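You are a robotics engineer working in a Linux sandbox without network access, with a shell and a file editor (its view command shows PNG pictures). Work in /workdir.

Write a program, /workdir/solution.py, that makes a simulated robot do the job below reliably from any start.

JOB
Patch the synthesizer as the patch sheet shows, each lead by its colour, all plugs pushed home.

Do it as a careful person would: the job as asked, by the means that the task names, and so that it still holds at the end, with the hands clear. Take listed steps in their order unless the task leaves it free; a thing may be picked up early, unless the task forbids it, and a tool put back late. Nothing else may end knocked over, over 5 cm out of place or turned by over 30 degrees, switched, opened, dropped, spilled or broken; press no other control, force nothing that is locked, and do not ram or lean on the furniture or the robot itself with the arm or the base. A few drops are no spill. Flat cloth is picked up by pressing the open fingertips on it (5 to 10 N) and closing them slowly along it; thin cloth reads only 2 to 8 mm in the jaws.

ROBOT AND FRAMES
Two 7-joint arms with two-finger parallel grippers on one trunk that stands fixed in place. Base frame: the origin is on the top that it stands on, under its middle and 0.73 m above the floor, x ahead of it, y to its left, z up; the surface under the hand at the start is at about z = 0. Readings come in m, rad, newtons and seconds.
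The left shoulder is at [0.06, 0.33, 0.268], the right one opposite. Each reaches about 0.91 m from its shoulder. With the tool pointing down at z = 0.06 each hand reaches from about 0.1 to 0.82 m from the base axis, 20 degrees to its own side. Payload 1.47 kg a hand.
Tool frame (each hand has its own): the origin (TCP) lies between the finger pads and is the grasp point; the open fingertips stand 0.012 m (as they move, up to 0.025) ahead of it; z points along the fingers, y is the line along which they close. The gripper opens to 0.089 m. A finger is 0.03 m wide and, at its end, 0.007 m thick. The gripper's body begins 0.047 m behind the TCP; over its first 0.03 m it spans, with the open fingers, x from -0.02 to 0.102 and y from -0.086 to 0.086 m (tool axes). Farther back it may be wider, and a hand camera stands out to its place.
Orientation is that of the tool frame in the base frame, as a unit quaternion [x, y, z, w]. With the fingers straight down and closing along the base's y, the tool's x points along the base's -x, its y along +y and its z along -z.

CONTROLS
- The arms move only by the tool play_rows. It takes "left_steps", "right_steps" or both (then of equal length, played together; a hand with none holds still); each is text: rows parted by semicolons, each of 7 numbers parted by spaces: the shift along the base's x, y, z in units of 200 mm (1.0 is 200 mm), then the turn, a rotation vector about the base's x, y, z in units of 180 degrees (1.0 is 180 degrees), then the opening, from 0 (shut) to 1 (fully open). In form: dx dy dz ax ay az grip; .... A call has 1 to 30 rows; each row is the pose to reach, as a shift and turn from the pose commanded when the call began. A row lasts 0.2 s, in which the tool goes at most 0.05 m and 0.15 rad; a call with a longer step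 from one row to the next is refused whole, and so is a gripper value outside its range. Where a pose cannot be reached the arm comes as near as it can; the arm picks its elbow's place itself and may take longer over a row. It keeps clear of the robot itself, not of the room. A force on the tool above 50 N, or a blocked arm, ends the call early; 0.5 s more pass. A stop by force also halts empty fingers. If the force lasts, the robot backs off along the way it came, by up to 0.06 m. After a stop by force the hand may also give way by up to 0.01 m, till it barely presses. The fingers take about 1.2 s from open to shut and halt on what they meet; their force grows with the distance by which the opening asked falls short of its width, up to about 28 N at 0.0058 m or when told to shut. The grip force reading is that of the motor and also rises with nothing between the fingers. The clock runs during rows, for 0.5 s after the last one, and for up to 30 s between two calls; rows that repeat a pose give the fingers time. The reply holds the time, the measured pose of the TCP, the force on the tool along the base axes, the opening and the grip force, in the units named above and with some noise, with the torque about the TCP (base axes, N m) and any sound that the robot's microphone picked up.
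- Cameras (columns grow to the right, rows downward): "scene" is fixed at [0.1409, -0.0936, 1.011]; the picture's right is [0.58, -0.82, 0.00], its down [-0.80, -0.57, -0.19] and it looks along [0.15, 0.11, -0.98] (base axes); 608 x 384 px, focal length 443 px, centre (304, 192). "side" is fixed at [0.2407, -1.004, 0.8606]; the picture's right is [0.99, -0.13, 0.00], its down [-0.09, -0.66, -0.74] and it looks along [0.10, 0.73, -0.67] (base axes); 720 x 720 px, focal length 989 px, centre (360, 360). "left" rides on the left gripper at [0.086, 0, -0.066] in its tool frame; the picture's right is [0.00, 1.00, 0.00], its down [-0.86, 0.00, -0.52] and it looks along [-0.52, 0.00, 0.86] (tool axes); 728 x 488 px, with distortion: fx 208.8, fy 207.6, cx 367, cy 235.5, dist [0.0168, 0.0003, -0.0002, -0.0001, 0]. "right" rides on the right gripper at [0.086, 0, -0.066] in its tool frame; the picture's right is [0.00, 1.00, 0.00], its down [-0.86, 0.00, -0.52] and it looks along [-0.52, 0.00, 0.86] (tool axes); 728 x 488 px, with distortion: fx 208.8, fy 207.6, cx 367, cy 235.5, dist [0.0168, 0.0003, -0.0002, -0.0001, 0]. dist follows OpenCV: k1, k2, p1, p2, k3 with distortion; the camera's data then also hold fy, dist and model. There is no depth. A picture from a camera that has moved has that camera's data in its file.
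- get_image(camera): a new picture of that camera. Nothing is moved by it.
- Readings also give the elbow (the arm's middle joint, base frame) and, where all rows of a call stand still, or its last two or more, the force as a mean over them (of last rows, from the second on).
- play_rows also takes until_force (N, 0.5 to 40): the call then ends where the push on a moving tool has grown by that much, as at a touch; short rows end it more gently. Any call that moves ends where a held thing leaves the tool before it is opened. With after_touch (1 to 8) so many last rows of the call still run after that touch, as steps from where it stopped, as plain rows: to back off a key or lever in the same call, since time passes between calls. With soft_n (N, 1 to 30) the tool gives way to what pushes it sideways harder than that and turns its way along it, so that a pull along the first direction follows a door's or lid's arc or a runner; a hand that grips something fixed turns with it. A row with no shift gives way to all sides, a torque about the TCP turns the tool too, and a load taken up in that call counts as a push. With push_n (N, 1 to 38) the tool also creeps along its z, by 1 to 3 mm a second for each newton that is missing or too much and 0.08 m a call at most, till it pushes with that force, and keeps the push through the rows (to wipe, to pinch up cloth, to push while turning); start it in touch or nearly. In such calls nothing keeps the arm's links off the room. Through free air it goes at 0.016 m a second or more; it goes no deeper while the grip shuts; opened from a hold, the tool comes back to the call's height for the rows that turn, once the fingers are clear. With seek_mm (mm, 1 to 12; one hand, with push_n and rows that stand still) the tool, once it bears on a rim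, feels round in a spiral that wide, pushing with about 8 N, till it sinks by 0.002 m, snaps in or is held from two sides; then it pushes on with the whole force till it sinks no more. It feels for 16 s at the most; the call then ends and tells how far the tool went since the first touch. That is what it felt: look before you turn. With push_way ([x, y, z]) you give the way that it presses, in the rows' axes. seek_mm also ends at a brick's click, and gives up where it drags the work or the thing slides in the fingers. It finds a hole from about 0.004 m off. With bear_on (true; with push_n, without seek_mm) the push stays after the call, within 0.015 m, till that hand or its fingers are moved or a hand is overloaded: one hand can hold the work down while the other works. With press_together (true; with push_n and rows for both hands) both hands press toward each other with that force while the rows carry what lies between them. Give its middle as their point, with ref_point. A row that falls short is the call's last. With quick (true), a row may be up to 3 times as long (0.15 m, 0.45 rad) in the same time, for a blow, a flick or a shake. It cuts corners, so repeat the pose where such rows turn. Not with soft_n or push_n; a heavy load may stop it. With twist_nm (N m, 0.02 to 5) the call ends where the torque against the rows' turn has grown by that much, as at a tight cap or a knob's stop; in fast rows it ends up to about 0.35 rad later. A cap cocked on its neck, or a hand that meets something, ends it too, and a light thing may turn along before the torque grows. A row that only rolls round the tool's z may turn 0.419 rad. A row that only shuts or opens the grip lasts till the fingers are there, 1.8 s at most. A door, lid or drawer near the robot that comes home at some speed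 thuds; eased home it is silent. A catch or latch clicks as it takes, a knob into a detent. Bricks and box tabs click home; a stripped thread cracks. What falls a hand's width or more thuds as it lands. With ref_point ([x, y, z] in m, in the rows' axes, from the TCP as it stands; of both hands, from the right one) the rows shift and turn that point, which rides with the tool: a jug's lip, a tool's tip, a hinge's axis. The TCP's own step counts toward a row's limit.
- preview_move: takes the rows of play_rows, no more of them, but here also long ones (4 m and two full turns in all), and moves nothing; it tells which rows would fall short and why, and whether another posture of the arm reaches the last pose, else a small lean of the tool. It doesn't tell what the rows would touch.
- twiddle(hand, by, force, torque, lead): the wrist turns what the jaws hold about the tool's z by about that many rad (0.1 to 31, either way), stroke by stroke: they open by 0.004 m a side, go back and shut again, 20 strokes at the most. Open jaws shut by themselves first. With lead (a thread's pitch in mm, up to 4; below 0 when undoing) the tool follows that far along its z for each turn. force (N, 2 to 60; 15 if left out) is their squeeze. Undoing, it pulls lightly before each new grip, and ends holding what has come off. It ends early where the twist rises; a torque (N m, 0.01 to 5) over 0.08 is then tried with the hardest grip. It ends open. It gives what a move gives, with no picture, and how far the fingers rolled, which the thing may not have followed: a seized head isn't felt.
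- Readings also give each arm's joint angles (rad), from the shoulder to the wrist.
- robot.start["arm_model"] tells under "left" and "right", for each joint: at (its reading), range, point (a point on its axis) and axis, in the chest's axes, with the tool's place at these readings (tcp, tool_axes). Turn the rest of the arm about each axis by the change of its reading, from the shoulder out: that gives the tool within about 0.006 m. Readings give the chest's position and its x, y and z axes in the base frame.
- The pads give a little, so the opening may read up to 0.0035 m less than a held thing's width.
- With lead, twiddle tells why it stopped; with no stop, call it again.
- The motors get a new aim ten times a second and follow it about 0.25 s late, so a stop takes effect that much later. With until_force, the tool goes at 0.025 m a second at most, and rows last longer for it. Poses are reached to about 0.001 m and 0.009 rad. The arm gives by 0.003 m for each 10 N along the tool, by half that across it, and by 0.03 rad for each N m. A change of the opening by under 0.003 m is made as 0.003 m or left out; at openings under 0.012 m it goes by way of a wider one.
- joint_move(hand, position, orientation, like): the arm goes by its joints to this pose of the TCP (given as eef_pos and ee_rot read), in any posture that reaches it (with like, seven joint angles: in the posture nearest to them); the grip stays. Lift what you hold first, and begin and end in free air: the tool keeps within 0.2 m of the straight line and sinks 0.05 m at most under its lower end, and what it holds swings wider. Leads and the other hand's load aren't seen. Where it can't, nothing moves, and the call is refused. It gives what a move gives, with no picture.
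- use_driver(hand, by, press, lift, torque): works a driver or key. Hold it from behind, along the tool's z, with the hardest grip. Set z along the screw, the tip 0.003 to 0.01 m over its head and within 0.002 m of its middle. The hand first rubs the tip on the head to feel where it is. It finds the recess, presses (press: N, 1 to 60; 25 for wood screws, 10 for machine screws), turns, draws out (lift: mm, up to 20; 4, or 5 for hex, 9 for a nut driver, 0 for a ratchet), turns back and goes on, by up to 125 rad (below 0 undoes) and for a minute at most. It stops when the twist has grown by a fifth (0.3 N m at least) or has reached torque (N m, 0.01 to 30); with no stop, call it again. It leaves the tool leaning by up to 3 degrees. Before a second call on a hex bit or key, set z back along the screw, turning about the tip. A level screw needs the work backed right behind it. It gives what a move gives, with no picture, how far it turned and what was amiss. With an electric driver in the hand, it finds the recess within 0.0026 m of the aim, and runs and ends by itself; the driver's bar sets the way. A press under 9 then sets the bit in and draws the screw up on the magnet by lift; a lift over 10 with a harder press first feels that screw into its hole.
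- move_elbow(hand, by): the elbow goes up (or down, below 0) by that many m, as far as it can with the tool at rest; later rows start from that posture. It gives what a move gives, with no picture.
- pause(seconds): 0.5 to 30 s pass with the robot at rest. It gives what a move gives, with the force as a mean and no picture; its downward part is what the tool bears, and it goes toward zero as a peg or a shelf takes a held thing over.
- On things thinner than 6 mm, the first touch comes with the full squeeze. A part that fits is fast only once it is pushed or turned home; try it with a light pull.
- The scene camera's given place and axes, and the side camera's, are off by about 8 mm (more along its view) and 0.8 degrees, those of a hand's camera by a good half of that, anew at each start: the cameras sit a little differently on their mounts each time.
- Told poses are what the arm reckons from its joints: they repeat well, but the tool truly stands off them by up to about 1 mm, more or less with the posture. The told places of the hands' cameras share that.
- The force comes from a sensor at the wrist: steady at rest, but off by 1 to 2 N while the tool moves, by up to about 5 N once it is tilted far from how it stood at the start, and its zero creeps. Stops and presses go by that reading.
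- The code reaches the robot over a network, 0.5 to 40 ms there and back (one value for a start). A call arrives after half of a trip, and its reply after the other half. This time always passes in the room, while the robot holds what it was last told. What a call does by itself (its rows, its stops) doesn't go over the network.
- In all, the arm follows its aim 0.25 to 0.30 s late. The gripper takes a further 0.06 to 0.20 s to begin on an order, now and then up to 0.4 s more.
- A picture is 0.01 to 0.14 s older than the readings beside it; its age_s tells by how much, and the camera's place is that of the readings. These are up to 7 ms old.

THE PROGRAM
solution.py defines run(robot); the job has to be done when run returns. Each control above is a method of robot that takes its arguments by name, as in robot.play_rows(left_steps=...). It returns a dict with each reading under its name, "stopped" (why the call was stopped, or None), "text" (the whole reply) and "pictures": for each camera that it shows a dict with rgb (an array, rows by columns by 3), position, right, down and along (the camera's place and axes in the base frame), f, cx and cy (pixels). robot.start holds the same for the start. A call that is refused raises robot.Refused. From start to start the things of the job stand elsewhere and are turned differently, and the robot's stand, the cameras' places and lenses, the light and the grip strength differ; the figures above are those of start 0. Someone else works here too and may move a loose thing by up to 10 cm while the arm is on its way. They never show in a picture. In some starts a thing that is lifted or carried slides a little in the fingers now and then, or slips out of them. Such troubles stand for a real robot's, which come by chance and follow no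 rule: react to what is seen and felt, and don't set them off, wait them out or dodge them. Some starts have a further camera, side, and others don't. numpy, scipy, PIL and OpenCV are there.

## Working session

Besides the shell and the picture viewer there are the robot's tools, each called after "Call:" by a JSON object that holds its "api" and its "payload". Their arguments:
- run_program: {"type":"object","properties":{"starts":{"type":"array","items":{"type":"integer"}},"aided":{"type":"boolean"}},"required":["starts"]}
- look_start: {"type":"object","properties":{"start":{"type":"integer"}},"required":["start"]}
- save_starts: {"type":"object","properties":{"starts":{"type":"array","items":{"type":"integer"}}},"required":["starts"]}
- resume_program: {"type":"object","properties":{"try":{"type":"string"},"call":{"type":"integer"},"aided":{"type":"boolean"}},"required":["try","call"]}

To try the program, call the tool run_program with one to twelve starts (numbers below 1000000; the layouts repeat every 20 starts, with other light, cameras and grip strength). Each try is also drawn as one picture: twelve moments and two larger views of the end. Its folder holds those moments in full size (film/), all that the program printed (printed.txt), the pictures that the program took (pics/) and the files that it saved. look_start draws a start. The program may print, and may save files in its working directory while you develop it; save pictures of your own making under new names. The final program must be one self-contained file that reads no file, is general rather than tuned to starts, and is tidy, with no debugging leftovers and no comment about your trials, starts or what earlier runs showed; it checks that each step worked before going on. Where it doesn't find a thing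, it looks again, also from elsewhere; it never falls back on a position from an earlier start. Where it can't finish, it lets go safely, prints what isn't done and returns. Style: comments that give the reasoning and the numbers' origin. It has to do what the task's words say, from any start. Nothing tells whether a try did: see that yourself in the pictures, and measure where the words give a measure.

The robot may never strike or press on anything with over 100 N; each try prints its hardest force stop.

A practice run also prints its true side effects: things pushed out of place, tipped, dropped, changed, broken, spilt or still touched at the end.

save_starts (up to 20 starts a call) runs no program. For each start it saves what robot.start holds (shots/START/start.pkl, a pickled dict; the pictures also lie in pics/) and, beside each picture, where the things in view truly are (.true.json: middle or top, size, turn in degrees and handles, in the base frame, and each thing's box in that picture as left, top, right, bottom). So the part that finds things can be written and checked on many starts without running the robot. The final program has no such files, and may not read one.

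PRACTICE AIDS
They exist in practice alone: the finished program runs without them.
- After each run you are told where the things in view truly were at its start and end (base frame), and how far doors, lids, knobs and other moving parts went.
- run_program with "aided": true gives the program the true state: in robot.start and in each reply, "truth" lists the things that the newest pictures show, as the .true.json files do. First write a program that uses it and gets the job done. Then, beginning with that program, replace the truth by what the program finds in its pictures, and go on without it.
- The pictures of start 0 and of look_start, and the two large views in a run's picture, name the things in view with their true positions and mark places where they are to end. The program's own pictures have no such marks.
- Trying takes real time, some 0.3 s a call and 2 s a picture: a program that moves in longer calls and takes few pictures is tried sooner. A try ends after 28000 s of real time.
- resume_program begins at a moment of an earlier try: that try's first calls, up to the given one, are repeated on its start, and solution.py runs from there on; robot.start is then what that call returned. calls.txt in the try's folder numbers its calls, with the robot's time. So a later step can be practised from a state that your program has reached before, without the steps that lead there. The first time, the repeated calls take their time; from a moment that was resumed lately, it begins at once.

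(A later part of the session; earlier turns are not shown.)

View /workdir/mine/z.png

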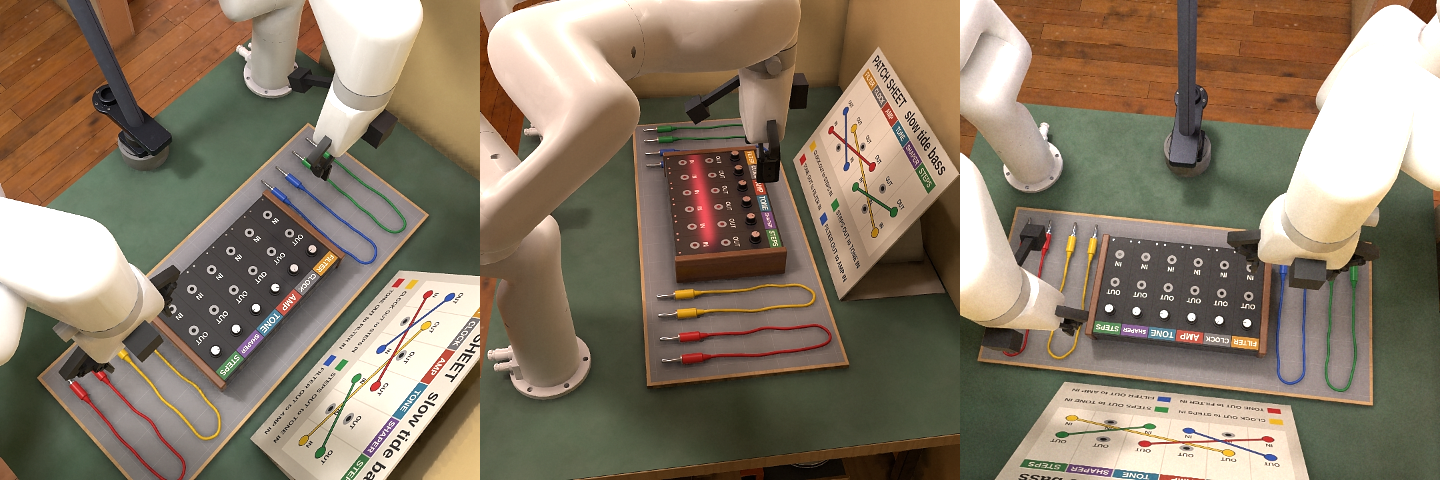

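```bash
cd /workdir && ls && cat build.sh && wc -l src/* && cat src/a_head.py
```

```text
build.sh
dev
lg
mine
mont.py
pics
rs
runs
shots
sm
solution.py
src
start0
#!/bin/bash
# build.sh [final]
cd /workdir; cat src/a_head.py src/b_see.py src/c_move.py src/d_job.py > dev/clean.py
if [ "$1" = final ]; then cp dev/clean.py solution.py; else cat dev/clean.py dev/debug.py > solution.py; fi
python3 -m pyflakes dev/clean.py 2>/dev/null; python3 -c "import ast;ast.parse(open('/workdir/solution.py').read())"; wc -l dev/clean.py
  130 src/a_head.py
  396 src/b_see.py
  523 src/c_move.py
  811 src/d_job.py
 1860 total
"""Patch a desktop synthesizer as its patch sheet shows.

The hand cameras find the panel, calibrate themselves on its jack rings and read the sheet.
Each plug is then taken by its barrel with the hand leaning over its cord, so that it can be
stood upright over the jack with the hand still clear of the panel. A plug that lies too near
the case for that grip is first laid down in a freer place. Over the jack both cameras measure
how the plug sits in the fingers; then it is pushed in until it snaps home.

Lengths are in metres, forces in newtons, and angles in degrees except for the joints'.
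"""
import functools
import itertools
from collections import namedtuple

import cv2
import numpy as np
from scipy.optimize import least_squares
from scipy.spatial.transform import Rotation

X, Y, Z = np.eye(3)
RANDOM = np.random.default_rng(0)
DOWN = np.diag([-1.0, 1.0, -1.0])  # the tool's axes with the fingers straight down

# The things, as measured in rectified pictures. The synthesizer's frame has its origin on the
# bench under the middle of the case, with x away from the robot and y to the left.
BOARD_Z, PANEL_Z = 0.009, 0.0665
BOARD = ((-0.160, -0.370, -0.1), (0.160, 0.370, BOARD_Z))
CASE = ((-0.098, -0.164, -0.1), (0.098, 0.164, PANEL_Z))
CHEEKS = (((-0.098, 0.150, -0.1), (0.098, 0.164, 0.070)),
          ((-0.098, -0.164, -0.1), (0.098, -0.150, 0.070)))
KNOBS = ((0.036, -0.137, 0.0), (0.060, 0.137, 0.081))
ROWS = {"OUT": -0.006, "IN": -0.061}
JACKS = {(row, column): np.array([x, 0.125 - 0.05 * column, PANEL_Z])
         for row, x in ROWS.items() for column in range(6)}
RING = (0.0040, 0.0086)  # inner and outer radius of the bright ring round a jack

# The sheet leans back by 60 degrees and draws the six modules in the panel's own order.
SHEET_WIDTH, SHEET_LENGTH, SHEET_LEAN = 0.42, 0.304, 60
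SHEET_PITCH, SHEET_ROWS, SHEET_HEADER = 0.0645, {"OUT": 0.1746, "IN": 0.124}, 0.254

# A plug, along its axis from the middle of its coloured barrel toward the tip.
TAIL, SHOULDER, COLLAR, TIP = -0.0305, -0.0165, 0.0185, 0.0485
BARREL_RADIUS, PIN_RADIUS = 0.0075, 0.0032
HOME_Z = PANEL_Z + COLLAR  # the barrel's middle once the collar is down on the jack
# Most cords of seated plugs arch up to 0.17 m, but between two plugs a loop can stand 0.28 m high.
OVER_CORDS, OVER_LOOPS = 0.195, 0.285
# How far apart a lead's two tails may be taken: its 0.42 m, less the bends round the fingers.
LEASH = 0.32
TUG = 3.5  # over the force reading's noise in motion, and a third of what drags the synthesizer

# Each lead's hue with its tolerance, and the saturation that tells it from the most similar
# things near by (the wall and the board's rim for yellow, the bench mat for green).
COLOURS = {"red": (358, 14, 0.47), "yellow": (49, 11, 0.54),
           "green": (134, 22, 0.42), "blue": (224, 20, 0.40)}

Plug = namedtuple("Plug", "centre axis")  # the barrel's middle, and the way the tip points
Pose = namedtuple("Pose", "at axes")      # a frame's origin and its axes as columns

# A hand camera's nominal place in its tool frame (right, down and along as columns).
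CAMERA = Pose(np.array([0.086, 0, -0.066]),
              np.array([[0, 1, 0], [-0.856, 0, -0.517], [-0.517, 0, 0.856]]).T)


class Trouble(Exception):
    """A step did not work; the caller may look again and retry."""


def unit(v):
    return v / np.linalg.norm(v, axis=-1, keepdims=True)


def turn(axis, degrees):
    return Rotation.from_rotvec(np.radians(degrees) * unit(np.asarray(axis, float))).as_matrix()


def angle_between(a, b):
    return np.degrees(np.arccos(np.clip(np.sum(unit(a) * unit(b), axis=-1), -1, 1)))


def turn_between(a, b):
    """The rotation vector (rad) that takes the axes a to the axes b."""
    return Rotation.from_matrix(b @ a.T).as_rotvec()


def to_world(frame, points):
    return np.asarray(points) @ frame.axes.T + frame.at


def to_frame(frame, points):
    return (np.asarray(points) - frame.at) @ frame.axes


def box_corners(box):
    return np.array(list(itertools.product(*zip(*box))))


def box_distance(points, box):
    low, high = np.array(box)
    beyond = np.maximum(low - points, points - high)
    return np.linalg.norm(np.maximum(beyond, 0), axis=-1) + np.minimum(beyond.max(axis=-1), 0)


def segment_distance(points, a, b):
    share = np.clip((points - a) @ (b - a) / np.sum((b - a) ** 2), 0, 1)
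    return np.linalg.norm(points - a - share[..., None] * (b - a), axis=-1)


def plug_points(plug, start=TAIL, end=TIP):
    return plug.centre + np.linspace(start, end, 10)[:, None] * plug.axis


def gripper_boxes(opening):
    """The gripper's outline in the tool frame, measured in side views; the fingertips first."""
    w = opening / 2
    finger = [((-0.0155, w, 0.012), (0.0155, w + 0.007, 0.025)),
              ((-0.0155, w, -0.018), (0.0155, w + 0.0135, 0.012)),
              ((-0.012, w, -0.030), (0.012, w + 0.022, -0.018)),
              ((-0.012, w, -0.038), (0.012, w + 0.036, -0.030)),
              ((-0.012, w, -0.075), (0.012, w + 0.050, -0.038))]
    boxes = []
    for (x0, y0, z0), (x1, y1, z1) in finger:
        boxes += [((x0, y0, z0), (x1, y1, z1)), ((x0, -y1, z0), (x1, -y0, z1))]
    return boxes + [((-0.026, -0.040, -0.075), (0.026, 0.040, -0.050)),   # palm
                    ((-0.038, -0.052, -0.158), (0.038, 0.052, -0.075)),   # body
                    ((-0.038, -0.038, -0.200), (0.038, 0.038, -0.158)),   # flange
                    ((-0.057, -0.017, -0.122), (-0.035, 0.017, -0.084)),  # box on the body
                    ((0.035, -0.013, -0.130), (0.085, 0.013, -0.090)),    # camera bracket
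                    ((0.076, -0.013, -0.100), (0.108, 0.013, -0.068))]    # camera
```

```bash
cd /workdir && cat src/c_move.py
```

```text
# ---------------------------------------------------------------------------------- moving

@functools.lru_cache(maxsize=None)
def gripper_points(opening):
    """Points over the gripper's outline; the first 16 are the corners of the fingertips."""
    boxes = gripper_boxes(opening)
    points = [box_corners(box) for box in boxes[:2]]
    for box in boxes[2:]:
        ticks = [np.linspace(a, b, int(np.ceil((b - a) / 0.02)) + 1) for a, b in zip(*box)]
        grid = np.array(list(itertools.product(*ticks)))
        points.append(grid[box_distance(grid, box) > -1e-6])
    return np.concatenate(points)


def stack(poses):
    return Pose(np.array([pose.at for pose in poses]), np.array([pose.axes for pose in poses]))


def carry_points(tools, points):
    """Points given in the tool frame, for each of a stack of tool poses."""
    return tools.at[:, None] + points @ tools.axes.transpose(0, 2, 1)


def blend(a, b, pivot=np.zeros(3)):
    """Poses after a and up to b, 25 mm or 0.15 rad apart; the tool's point pivot goes straight."""
    start, end, spin = to_world(a, pivot), to_world(b, pivot), turn_between(a.axes, b.axes)
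    count = int(max(np.linalg.norm(end - start) / 0.025, np.linalg.norm(spin) / 0.15)) + 1
    poses = []
    for share in np.arange(1, count + 1) / count:
        axes = Rotation.from_rotvec(spin * share).as_matrix() @ a.axes
        poses.append(Pose(start + share * (end - start) - axes @ pivot, axes))
    return poses


def raised(pose, by):
    return Pose(pose.at + by * Z, pose.axes)


def shortfall(value, wanted):
    """0 where the value is as large as wanted, rising to 1 where it is nothing."""
    return np.maximum(1 - value / wanted, 0)


def heard(reading, sound):
    return any("heard" in line and sound in line for line in reading["text"].splitlines())


class Scene:
    """Where things are, and how much room they leave."""

    def __init__(self):
        self.synth = self.sheet = None
        self.seated = {}  # jack: colour
        self.loose = {}   # colour: plugs last seen lying about
        self.failed_grips = []
        # How far out each arm may go: a wall closes the bench's left end, the right one is open.
        self.reach = {1: 0.465, -1: 0.62}

    def jack(self, jack):
        return to_world(self.synth, JACKS[jack])

    def ground(self, points):
        """The height of the surface under each point."""
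        local = to_frame(self.synth, points)[..., :2]
        height = np.zeros(local.shape[:-1])
        for low, high in (BOARD, CASE, *CHEEKS):
            height[np.all((local > low[:2]) & (local < high[:2]), axis=-1)] = high[2]
        return height

    def room(self, points):
        """Each point's distance from the bench, the board, the synthesizer and the sheet."""
        if self.synth is None:
            return points[..., 2] - 0.2  # until it is seen, keep well over the work
        local = to_frame(self.synth, points)
        room = functools.reduce(np.minimum, (box_distance(local, box) for box in
                                             (BOARD, CASE, KNOBS, *CHEEKS)), points[..., 2])
        # Until the sheet is read, all the room behind the board may be taken by it.
        sheet = self.sheet or Pose(to_world(self.synth, 0.16 * X), self.synth.axes)
        paper = Pose(sheet.at, sheet.axes @ turn(Y, -SHEET_LEAN))
        half = SHEET_WIDTH / 2 if self.sheet else 0.5
        return np.minimum(room, box_distance(to_frame(paper, points),
                                             ((0, -half, -0.2), (SHEET_LENGTH, half, 0))))

    @property
    def ceiling(self):
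        """The height over all cords."""
        looped = len(set(self.seated.values())) < len(self.seated)
        return OVER_LOOPS if looped else OVER_CORDS

    def cord_room(self, points):
        """Distance from the space that the cords of seated plugs arch through."""
        if not self.seated:
            return np.full(points.shape[:-1], np.inf)
        local = to_frame(self.synth, points)
        wide = ((-0.2, -0.33, 0), (0.2, 0.33, OVER_CORDS - 0.015))
        tall = ((-0.15, -0.2, 0), (0.13, 0.2, self.ceiling - 0.015))
        return np.minimum(box_distance(local, wide), box_distance(local, tall))

    def plug_obstacles(self, but=None):
        """Points along the plugs that stand or lie about."""
        plugs = [Plug(self.jack(jack) + (HOME_Z - PANEL_Z) * Z, -Z) for jack in self.seated]
        plugs += [plug for plugs in self.loose.values() for plug in plugs if plug is not but]
        return np.concatenate([np.zeros((0, 3))] + [plug_points(plug) for plug in plugs])

    def cord_stems(self):
        """Points along the seated plugs' cords, which rise straight for some 4 cm."""
        return np.array([self.jack(jack) + height * Z for jack in self.seated
                         for height in np.arange(0.055, 0.095, 0.008)]).reshape(-1, 3)

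    def hand_room(self, tools, opening, but=None):
        """The least room round the gripper at each tool pose; its tips may touch the ground."""
        points = carry_points(tools, gripper_points(opening))
        room = self.room(points[:, 16:]).min(axis=1)
        if self.synth is None:
            return room
        plugs = gripper_distances(tools, opening, self.plug_obstacles(but)) - BARREL_RADIUS
        return np.minimum(room, plugs.min(axis=1, initial=np.inf))


def gripper_distances(tools, opening, points):
    """The distance of each point from the gripper, at each tool pose."""
    local = (points - tools.at[:, None]) @ tools.axes
    return functools.reduce(np.minimum, (box_distance(local, box) for box in gripper_boxes(opening)))


class Arm:
    """An arm's kinematics, for many postures at once. The third joint is the spare one."""

    FREE = [0, 1, 3, 4, 5, 6]
    BENDS = np.linspace(-0.9, 0.9, 7)  # farther bends bring the shoulder near a singular posture
    # Balls round the upper arm, the elbow and its bulges, the forearm, the wrist and the hand.
    RADII = np.array([0.06, 0.06, 0.055, 0.055, 0.055, 0.05, 0.05, 0.05, 0.065, 0.05,
                      0.055, 0.065, 0.04, 0.03])

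    def __init__(self, start, name):
        model = start["arm_model"][name]
        chest = Pose(np.array(start["chest position"]), np.array(start["chest axes"]).T)
        self.told = np.array(model["at"])
        self.low, self.high = np.array(model["range"]).T
        self.high[3] = 3.04  # folded farther, the elbow brings the arm too near itself
        self.points = to_world(chest, model["point"])
        self.ways = unit(np.array(model["axis"]) @ chest.axes.T)
        self.tool = Pose(to_world(chest, model["tcp"]), Rotation.from_matrix(
            chest.axes @ np.array(model["tool_axes"]).T).as_matrix())
        self.crosses = np.array([np.cross(np.eye(3), way) for way in self.ways])
        self.side = 1 if name == "left" else -1

    def forward(self, joints):
        """The tool poses, and a point on each joint's axis and its direction."""
        angles = (np.atleast_2d(joints) - self.told)[..., None, None]
        turns = (np.eye(3) + np.sin(angles) * self.crosses
                 + (1 - np.cos(angles)) * (self.crosses @ self.crosses))
        axes, shift = np.tile(np.eye(3), (len(turns), 1, 1)), np.zeros((len(turns), 3))
        points, ways = np.empty((2, len(turns), 7, 3))
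        for i in range(7):
            points[:, i], ways[:, i] = axes @ self.points[i] + shift, axes @ self.ways[i]
            axes = axes @ turns[:, i]
            shift = points[:, i] - axes @ self.points[i]
        return Pose(axes @ self.tool.at + shift, axes @ self.tool.axes), points, ways

    def jacobian(self, tools, points, ways):
        # Turns are weighted by 0.3 m, about the distance from the wrist to the fingertips.
        columns = np.concatenate([np.cross(ways, tools.at[:, None] - points), 0.3 * ways], axis=2)
        return columns[:, self.FREE].transpose(0, 2, 1)

    def solve(self, goals, joints):
        """The postures that reach the goals, from these seeds; NaN where none is found."""
        joints = np.array(joints, float)
        for _ in range(20):
            tools, points, ways = self.forward(joints)
            x, z = tools.axes[..., 0], tools.axes[..., 2]
            roll = np.arctan2(np.sum(z * np.cross(x, goals.axes[..., 0]), axis=1),
                              np.sum(x * goals.axes[..., 0], axis=1))
            spin = np.cross(z, goals.axes[..., 2]) + z * roll[:, None]
            error = np.concatenate([goals.at - tools.at, 0.3 * spin], axis=1)
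            there = np.abs(error).max(axis=1) < 1e-4
            if there.all():
                break
            jacobian = self.jacobian(tools, points, ways)
            across = jacobian.transpose(0, 2, 1)
            step = np.linalg.solve(across @ jacobian + 2e-5 * np.eye(6), across @ error[..., None])[..., 0]
            joints[:, self.FREE] += step / np.maximum(1, np.abs(step[:, :5]).max(axis=1) / 0.4)[:, None]
        joints[~there] = np.nan
        return joints

    def postures(self, goals):
        """For each goal, the elbow-up posture at each bend."""
        goals = Pose(*(np.repeat(part, len(self.BENDS), axis=0) for part in goals))
        wrist = goals.at - 0.247 * goals.axes[..., 2] - self.points[0]
        seeds = np.tile([0, 0.1, 0, 2.2, 0, 1.0, 0], (len(wrist), 1))
        seeds[:, 2] = np.resize(self.BENDS, len(wrist))
        seeds[:, 0] = np.arctan2(wrist[:, 1], wrist[:, 0]) * self.ways[0, 2] - seeds[:, 2]
        joints = self.solve(goals, seeds)
        joints[:, [4, 6]] = (joints[:, [4, 6]] + np.pi) % (2 * np.pi) - np.pi
        return joints.reshape(-1, len(self.BENDS), 7)

    def balls(self, tools, points, ways):
        elbow, wrist = points[:, 3], points[:, 4]
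        forearm = ways[:, 4] * np.sign(np.sum(ways[:, 4] * (wrist - elbow), axis=1))[:, None]
        arm = [(points[:, 1] + elbow) / 2, elbow, elbow + 0.065 * ways[:, 3],
               elbow - 0.065 * ways[:, 3], wrist - 0.26 * forearm, wrist - 0.19 * forearm,
               wrist - 0.13 * forearm, wrist - 0.07 * forearm, wrist]
        hand = carry_points(tools, np.array([(0, 0, -0.22), (0, 0, -0.15), (0, 0, -0.07),
                                             (0, 0, -0.005), (0.09, 0, -0.09)]))
        return np.concatenate([np.stack(arm, axis=1), hand], axis=1)


class Hand:
    """Plans and makes one arm's moves. Long moves go by the joints, in short hops that have been
    checked, since the robot's own choice of elbow takes no heed of the room."""

    PARKED = np.array([0, -0.45, 0, 1.95, 0, 0.7, -2.3])  # at its own side, over the other's way

    def __init__(self, job, name):
        self.job, self.name, self.scene = job, name, job.scene
        self.arm, self.camera = Arm(job.reading, name), Camera()
        self.side = self.arm.side
        self.asked = self.width  # the opening last asked for
        self.held = None         # the plug in the fingers, in the tool frame
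        self.span = 0.0          # the opening that was read on that plug
        self.other = None

    def read(self, what):
        return np.array(self.job.reading[f"{self.name}_{what}"])

    @property
    def pose(self):
        return Pose(self.read("eef_pos"), Rotation.from_quat(self.read("ee_rot")).as_matrix())

    @property
    def joints(self):
        return self.read("joint angles")

    @property
    def width(self):
        return float(self.read("gripper_width"))

    @property
    def opening(self):
        return round(self.width, 3)

    @property
    def outline(self):
        """Points over the gripper and the plug that it holds, in the tool frame."""
        held = [] if self.held is None else [plug_points(self.held)]
        return np.concatenate([gripper_points(self.opening), *held])

    def margins(self, joints, other=None):
        """For each posture, what is left of each thing that the arm needs, as a share of plenty.

        other: the other arm's posture for each, if it will not stand as it does now.
        """
        state = self.arm.forward(joints)
        balls, radii, foot = self.arm.balls(*state), Arm.RADII, self.arm.points[0]
        others = self.other.arm.balls(*self.other.arm.forward(
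            self.other.joints if other is None else other))
        apart = np.linalg.norm(balls[:, :, None] - others[:, None], axis=-1) - radii[:, None] - radii
        apart[:, 11:, 11:] = np.inf  # the grippers may meet; their outlines are checked instead
        wall = self.scene.reach[self.side] - self.side * balls[..., 1] - radii
        work = self.scene.room(balls[:, :10]) - radii[:10]
        mast = np.linalg.norm(balls[..., :2], axis=-1) - radii
        shoulder = segment_distance(balls[:, 8:], foot * (1, 1, 0), foot + 0.1 * Z) - radii[8:]
        slack = np.minimum(joints - self.arm.low, self.arm.high - joints)
        agility = np.linalg.svd(self.arm.jacobian(*state), compute_uv=False)
        needs = ((wall, 0, 0.013), (work, 0.01, 0.05), (mast, 0.05, 0.09), (shoulder, 0.065, 0.105),
                 (apart.min(axis=2), 0.015, 0.055), (slack, 0.03, 0.2), (agility, 0.015, 0.06))
        return np.column_stack([(value.min(axis=1) - least) / (plenty - least)
                                for value, least, plenty in needs])

    def costs(self, joints, other=None, start=None):
        """How awkward each posture is; infinite where it is not allowed.

        From a start that is itself too tight, the arm may pass through others that are as tight.
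        """
        shape, joints = joints.shape[:-1], joints.reshape(-1, 7)
        valid = np.isfinite(joints).all(axis=1)
        joints = np.where(valid[:, None], joints, self.PARKED)
        margins = self.margins(joints, other)
        least = 0 if start is None else np.minimum(self.margins(start[None]) - 0.25, 0)
        costs = 2 * np.sum(shortfall(margins, 1) ** 2, axis=1) + 0.3 * np.abs(joints[:, 2])
        return np.where(valid & (margins > least).all(axis=1), costs, np.inf).reshape(shape)

    def best_postures(self, goals, other=None):
        joints = self.arm.postures(goals)
        costs = self.costs(joints, other if other is None or len(other) == 1
                           else np.repeat(other, len(Arm.BENDS), axis=0))
        return joints[np.arange(len(joints)), costs.argmin(axis=1)], costs.min(axis=1)

    def route(self, poses, start):
        """The easiest unbroken run of postures from start through the poses, and its cost."""
        seeds = np.tile(start, (len(Arm.BENDS), 1))
        seeds[:, 0] += seeds[:, 2] - Arm.BENDS
        seeds[:, 2] = Arm.BENDS
        layers = []
        for pose in poses:
            layers.append(self.arm.solve(pose, seeds))
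            seeds = np.where(np.isfinite(layers[-1]), layers[-1], seeds)
        costs = self.costs(np.array(layers), start=start)
        costs[:-1] /= len(poses)  # the last posture counts as much as all on the way
        before, totals, choices = start[None], np.zeros(1), []
        for layer, cost in zip(layers, costs):
            jump = np.nan_to_num(np.abs(layer[:, None] - before).max(axis=2), nan=9)
            options = totals + np.where(jump < 0.7, 0.5 * jump ** 2, np.inf)
            choices.append(options.argmin(axis=1))
            before, totals = layer, options.min(axis=1) + cost
        lane, path = totals.argmin(), []
        for layer, choice in zip(layers[::-1], choices[::-1]):
            path.append(layer[lane])
            lane = choice[lane]
        return np.array(path[::-1]), totals.min()

    def swing(self, start, end):
        """Postures straight between two, if they keep the hand clear of everything."""
        path = np.linspace(start, end, int(np.abs(end - start).max() / 0.1) + 2)[1:]
        tools = self.arm.forward(path)[0]
        cords = self.scene.cord_room(carry_points(tools, self.outline))
        apart = gripper_distances(tools, self.opening, to_world(self.other.pose, self.other.outline))
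        clear = ((cords.min(axis=1) > 0) & (apart.min(axis=1) > 0.02)
                 & (self.scene.hand_room(tools, self.opening) > 0.02))
        # Leaving a tight place is allowed, but not coming into another.
        if clear.argmax() < 4 and clear[clear.argmax():].all():
            return path if np.isfinite(self.costs(path, start=start)).all() else None
        return None

    def way_to(self, goal, tries=0):
        """Postures that lead to a goal: straight, by the parking place, or by a random stop."""
        stops = [[], [self.PARKED], [self.PARKED * (1, 1, 1, 1, 1, 1, 0)]]
        for share in np.linspace(0.1, 0.6, tries):
            stops.append([self.joints + share * (goal - self.joints) + RANDOM.normal(0, 0.25, 7)])
        for stop in stops:
            ends, legs = [self.joints, *stop, goal], []
            for a, b in zip(ends, ends[1:]):
                legs.append(self.swing(a, b))
                if legs[-1] is None:
                    break
            else:
                return np.concatenate(legs)
        return None

    def follow(self, path, stray=0.008):
        """Go through a run of postures, in hops from which the run strays but little."""
        path = np.vstack([self.joints, path])
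        places = self.arm.forward(path)[0].at
        done = 0
        while done < len(path) - 1:
            hop = done + 1
            while hop < len(path) - 1 and np.abs(path[hop + 1] - path[done]).max() < 0.9:
                straight = self.arm.forward(np.linspace(path[done], path[hop + 1], 30))[0].at
                strays = np.linalg.norm(places[done:hop + 2, None] - straight, axis=2).min(axis=1)
                if strays.max() > stray:
                    break
                hop += 1
            tool = self.arm.forward(path[hop])[0]
            self.hop(Pose(tool.at[0], tool.axes[0]), path[hop])
            done = hop

    def hop(self, pose, joints):
        self.job.call("joint_move", hand=self.name, position=pose.at.tolist(),
                      orientation=Rotation.from_matrix(pose.axes).as_quat().tolist(),
                      like=joints.tolist())
        self.check()

    def travel(self, goal):
        """Take the hand up from where it is and over to a posture."""
        self.rise()
        path = self.way_to(goal)
        if path is None:
            self.other.park()
            path = self.way_to(goal, 100)
        if path is None:
            raise Trouble(f"the {self.name} arm has no clear way")
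        self.follow(path)

    def park(self):
        if np.abs(self.joints - self.PARKED).max() < 0.2:
            return
        self.rise()
        for _ in range(3):
            path = self.way_to(self.PARKED, 100)
            if path is not None:
                self.follow(path)
                return
            # The robot keeps clear of itself, and there is more room toward the parking place.
            parked = self.arm.forward(self.PARKED)[0].at[0]
            self.slide(Pose(self.pose.at + 0.07 * unit(parked - self.pose.at), self.pose.axes), touch=6)
        raise Trouble(f"the {self.name} arm has no clear way back")

    def headroom(self, pose):
        """How far the hand has to go up from a pose to be over the cords."""
        return self.scene.ceiling - to_world(pose, self.outline)[:, 2].min()

    def rise(self):
        """Take the hand up over the cords. One that runs round a finger catches on the pad's
        upper edge, so at a tug the hand steps aside, each time another way, and tries again."""
        start = self.pose
        for bearing in (0, 180, 90, 270, 45, 225, 135, 315):
            by = self.headroom(self.pose)
            if by < 0.012:
                return
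            poses = blend(self.pose, raised(self.pose, by))
            path, cost = self.route(poses, self.joints)
            if np.isfinite(cost) and self.scene.cord_room(to_world(self.pose, self.outline)).min() > 0:
                self.follow(path)
                return
            if not self.creep(poses, 3):
                return
            print(f"A cord has caught on the {self.name} hand.")
            step = 0.05 * turn(Z, bearing) @ unit(start.axes[:, 0] * (1, 1, 0) + 1e-6)
            self.slide(Pose(np.append((start.at + step)[:2], self.pose.at[2]), start.axes), touch=3)
        raise Trouble(f"the {self.name} hand cannot get free of a cord")

    def glide(self, goal, pivot=np.zeros(3)):
        """A straight move that is too long to leave the elbow to the robot."""
        path, cost = self.route(blend(self.pose, goal, pivot), self.joints)
        if not np.isfinite(cost):
            raise Trouble(f"the {self.name} arm has no room for a straight move")
        self.follow(path, 0.002)

    def creep(self, poses, touch=TUG):
        """Go slowly through the poses; at a push or tug of touch (N), back off and tell so."""
        path, cost = self.route(poses, self.joints)
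        trail, force = [self.pose, *poses], self.read("wrist_force")
        for first in range(0, len(poses), 4):
            last = min(first + 4, len(poses))
            if (self.slide(*poses[first:last], touch=touch)
                    or np.linalg.norm(self.read("wrist_force") - force) > touch + 2):
                near = min(range(first, last + 1),
                           key=lambda i: np.linalg.norm(trail[i].at - self.pose.at))
                self.slide(*trail[max(near - 3, 0):max(near, 1)][::-1], touch=10)
                return True
            # The robot has picked the elbow's place; swing it back to the planned one.
            if np.isfinite(cost) and np.abs(self.joints - path[last - 1]).max() > 0.25:
                self.hop(poses[last - 1], path[last - 1])
        return False

    def slide(self, *goals, step=0.01, touch=None):
        """Short straight moves. With touch (N) they end at that push, and tell whether they did."""
        now, rows = self.pose, [np.zeros(6)]
        for goal in goals:
            row = np.concatenate([goal.at - now.at, turn_between(now.axes, goal.axes)])
            shift, spin = np.linalg.norm((row - rows[-1]).reshape(2, 3), axis=1)
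            count = min(int(max(shift / step, spin / 0.08)) + 1, 29 // len(goals))
            rows += list(np.linspace(rows[-1], row, count + 1)[1:])
        rows = np.array(rows[1:] + rows[-1:])  # the last row lets the arm settle
        self.play(rows / np.repeat([0.2, np.pi], 3), **({"until_force": touch} if touch else {}))
        return self.check(touch)

    def grip(self, opening):
        self.asked, self.held = opening, None
        self.play([np.zeros(6)] * 2)

    def close_on(self, plug, radius):
        self.grip(0)
        if abs(self.width - 2 * radius) > 0.003:
            raise Trouble(f"the {self.name} hand did not close on the plug")
        self.held, self.span = in_tool(self.pose, plug), self.width

    def press(self, force, rows, **options):
        """Push straight down; tells whether a plug was heard to snap home."""
        self.play([np.zeros(6)] * rows, push_n=force, push_way=[0, 0, -1], **options)
        return heard(self.job.reading, "snap")

    def play(self, rows, **options):
        grip = min(self.asked / 0.089, 1.0)
        text = "; ".join(" ".join(f"{value:.5f}" for value in (*row, grip)) for row in rows)
        self.job.call("play_rows", **{f"{self.name}_steps": text}, **options)

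    def check(self, touch=None):
        """Whether the last move ended at the touch asked for; any other stop is trouble."""
        stopped = self.job.reading["stopped"]
        if self.held is not None and self.width < self.span - 0.003:
            raise Trouble("the plug slipped out of the grip")
        if stopped and not (touch is True or touch and "as was asked" in stopped):
            raise Trouble(f"the {self.name} arm was stopped: {stopped}")
        return bool(stopped)

    def look(self):
        picture = self.job.robot.get_image(camera=self.name)["pictures"][self.name]
        return self.view_of(picture)

    def view_of(self, picture):
        return View(picture, self.camera, [(hand.pose, hand.width) for hand in (self, self.other)])

    def look_at(self, target, distance, dislike):
        """Take the empty hand where its camera sees the target, and take a picture.

        dislike gives a cost for each direction from the target to the camera.
        """
        self.rise()
        ways = np.array([turn(Z, bearing) @ turn(Y, -height) @ X for height in range(25, 90, 10)
                         for bearing in range(0, 360, 15 if height < 60 else 30)])
        eyes = np.concatenate([target + ways * distance * more for more in (1, 1.2, 1.4)])
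        eye_costs = np.tile(dislike(ways), 3) + np.repeat([0, 0.4, 0.8], len(ways))
        eye_costs += 5 * behind_case(self.scene.synth, target + 0.008 * Z, eyes)
        tilts = list(itertools.product(range(-30, 91, 30), (-30, -15, 0, 15), (-30, 0, 30)))
        turns = np.array([turn(Z, self.side * yaw) @ turn(Y, pitch) @ turn(X, roll) @ DOWN
                          for yaw, pitch, roll in tilts])
        # The camera's picture is clear of the fingers above its middle row.
        local = (target - eyes)[:, None, None] @ turns @ CAMERA.axes
        right, down = (local[..., 0, i] / np.maximum(local[..., 0, 2], 1e-3) for i in (0, 1))
        costs = (eye_costs[:, None] + 0.3 * right ** 2 + (down + 0.3) ** 2
                 + 0.2 * (1 + turns[:, 2, 2]))
        places = eyes[:, None] - turns @ CAMERA.at
        lowest = places[..., 2] + (turns[:, 2] @ gripper_points(self.opening).T).min(axis=1)
        cords = self.scene.cord_room(places + 0.025 * turns[..., 2])
        costs[(np.abs(right) > 1) | (down < -0.75) | (down > -0.08) | (lowest < 0.19)
              | (cords < 0.015)] = np.inf
        order = np.argsort(costs, axis=None)[:np.isfinite(costs).sum()]
        for batch in np.array_split(order[:900], 6):
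            i, j = np.unravel_index(batch, costs.shape)
            joints, awkward = self.best_postures(Pose(places[i, j], turns[j]))
            totals = costs[i, j] + awkward + 0.15 * np.abs(joints - self.joints).max(axis=1)
            for k in np.argsort(totals)[:12]:
                path = self.way_to(joints[k]) if np.isfinite(totals[k]) else None
                if path is not None:
                    self.follow(path)
                    return self.look()
        if np.abs(self.joints - self.PARKED).max() > 0.2:
            self.park()
            return self.look_at(target, distance, dislike)
        raise Trouble(f"the {self.name} hand finds no place to look from")
```

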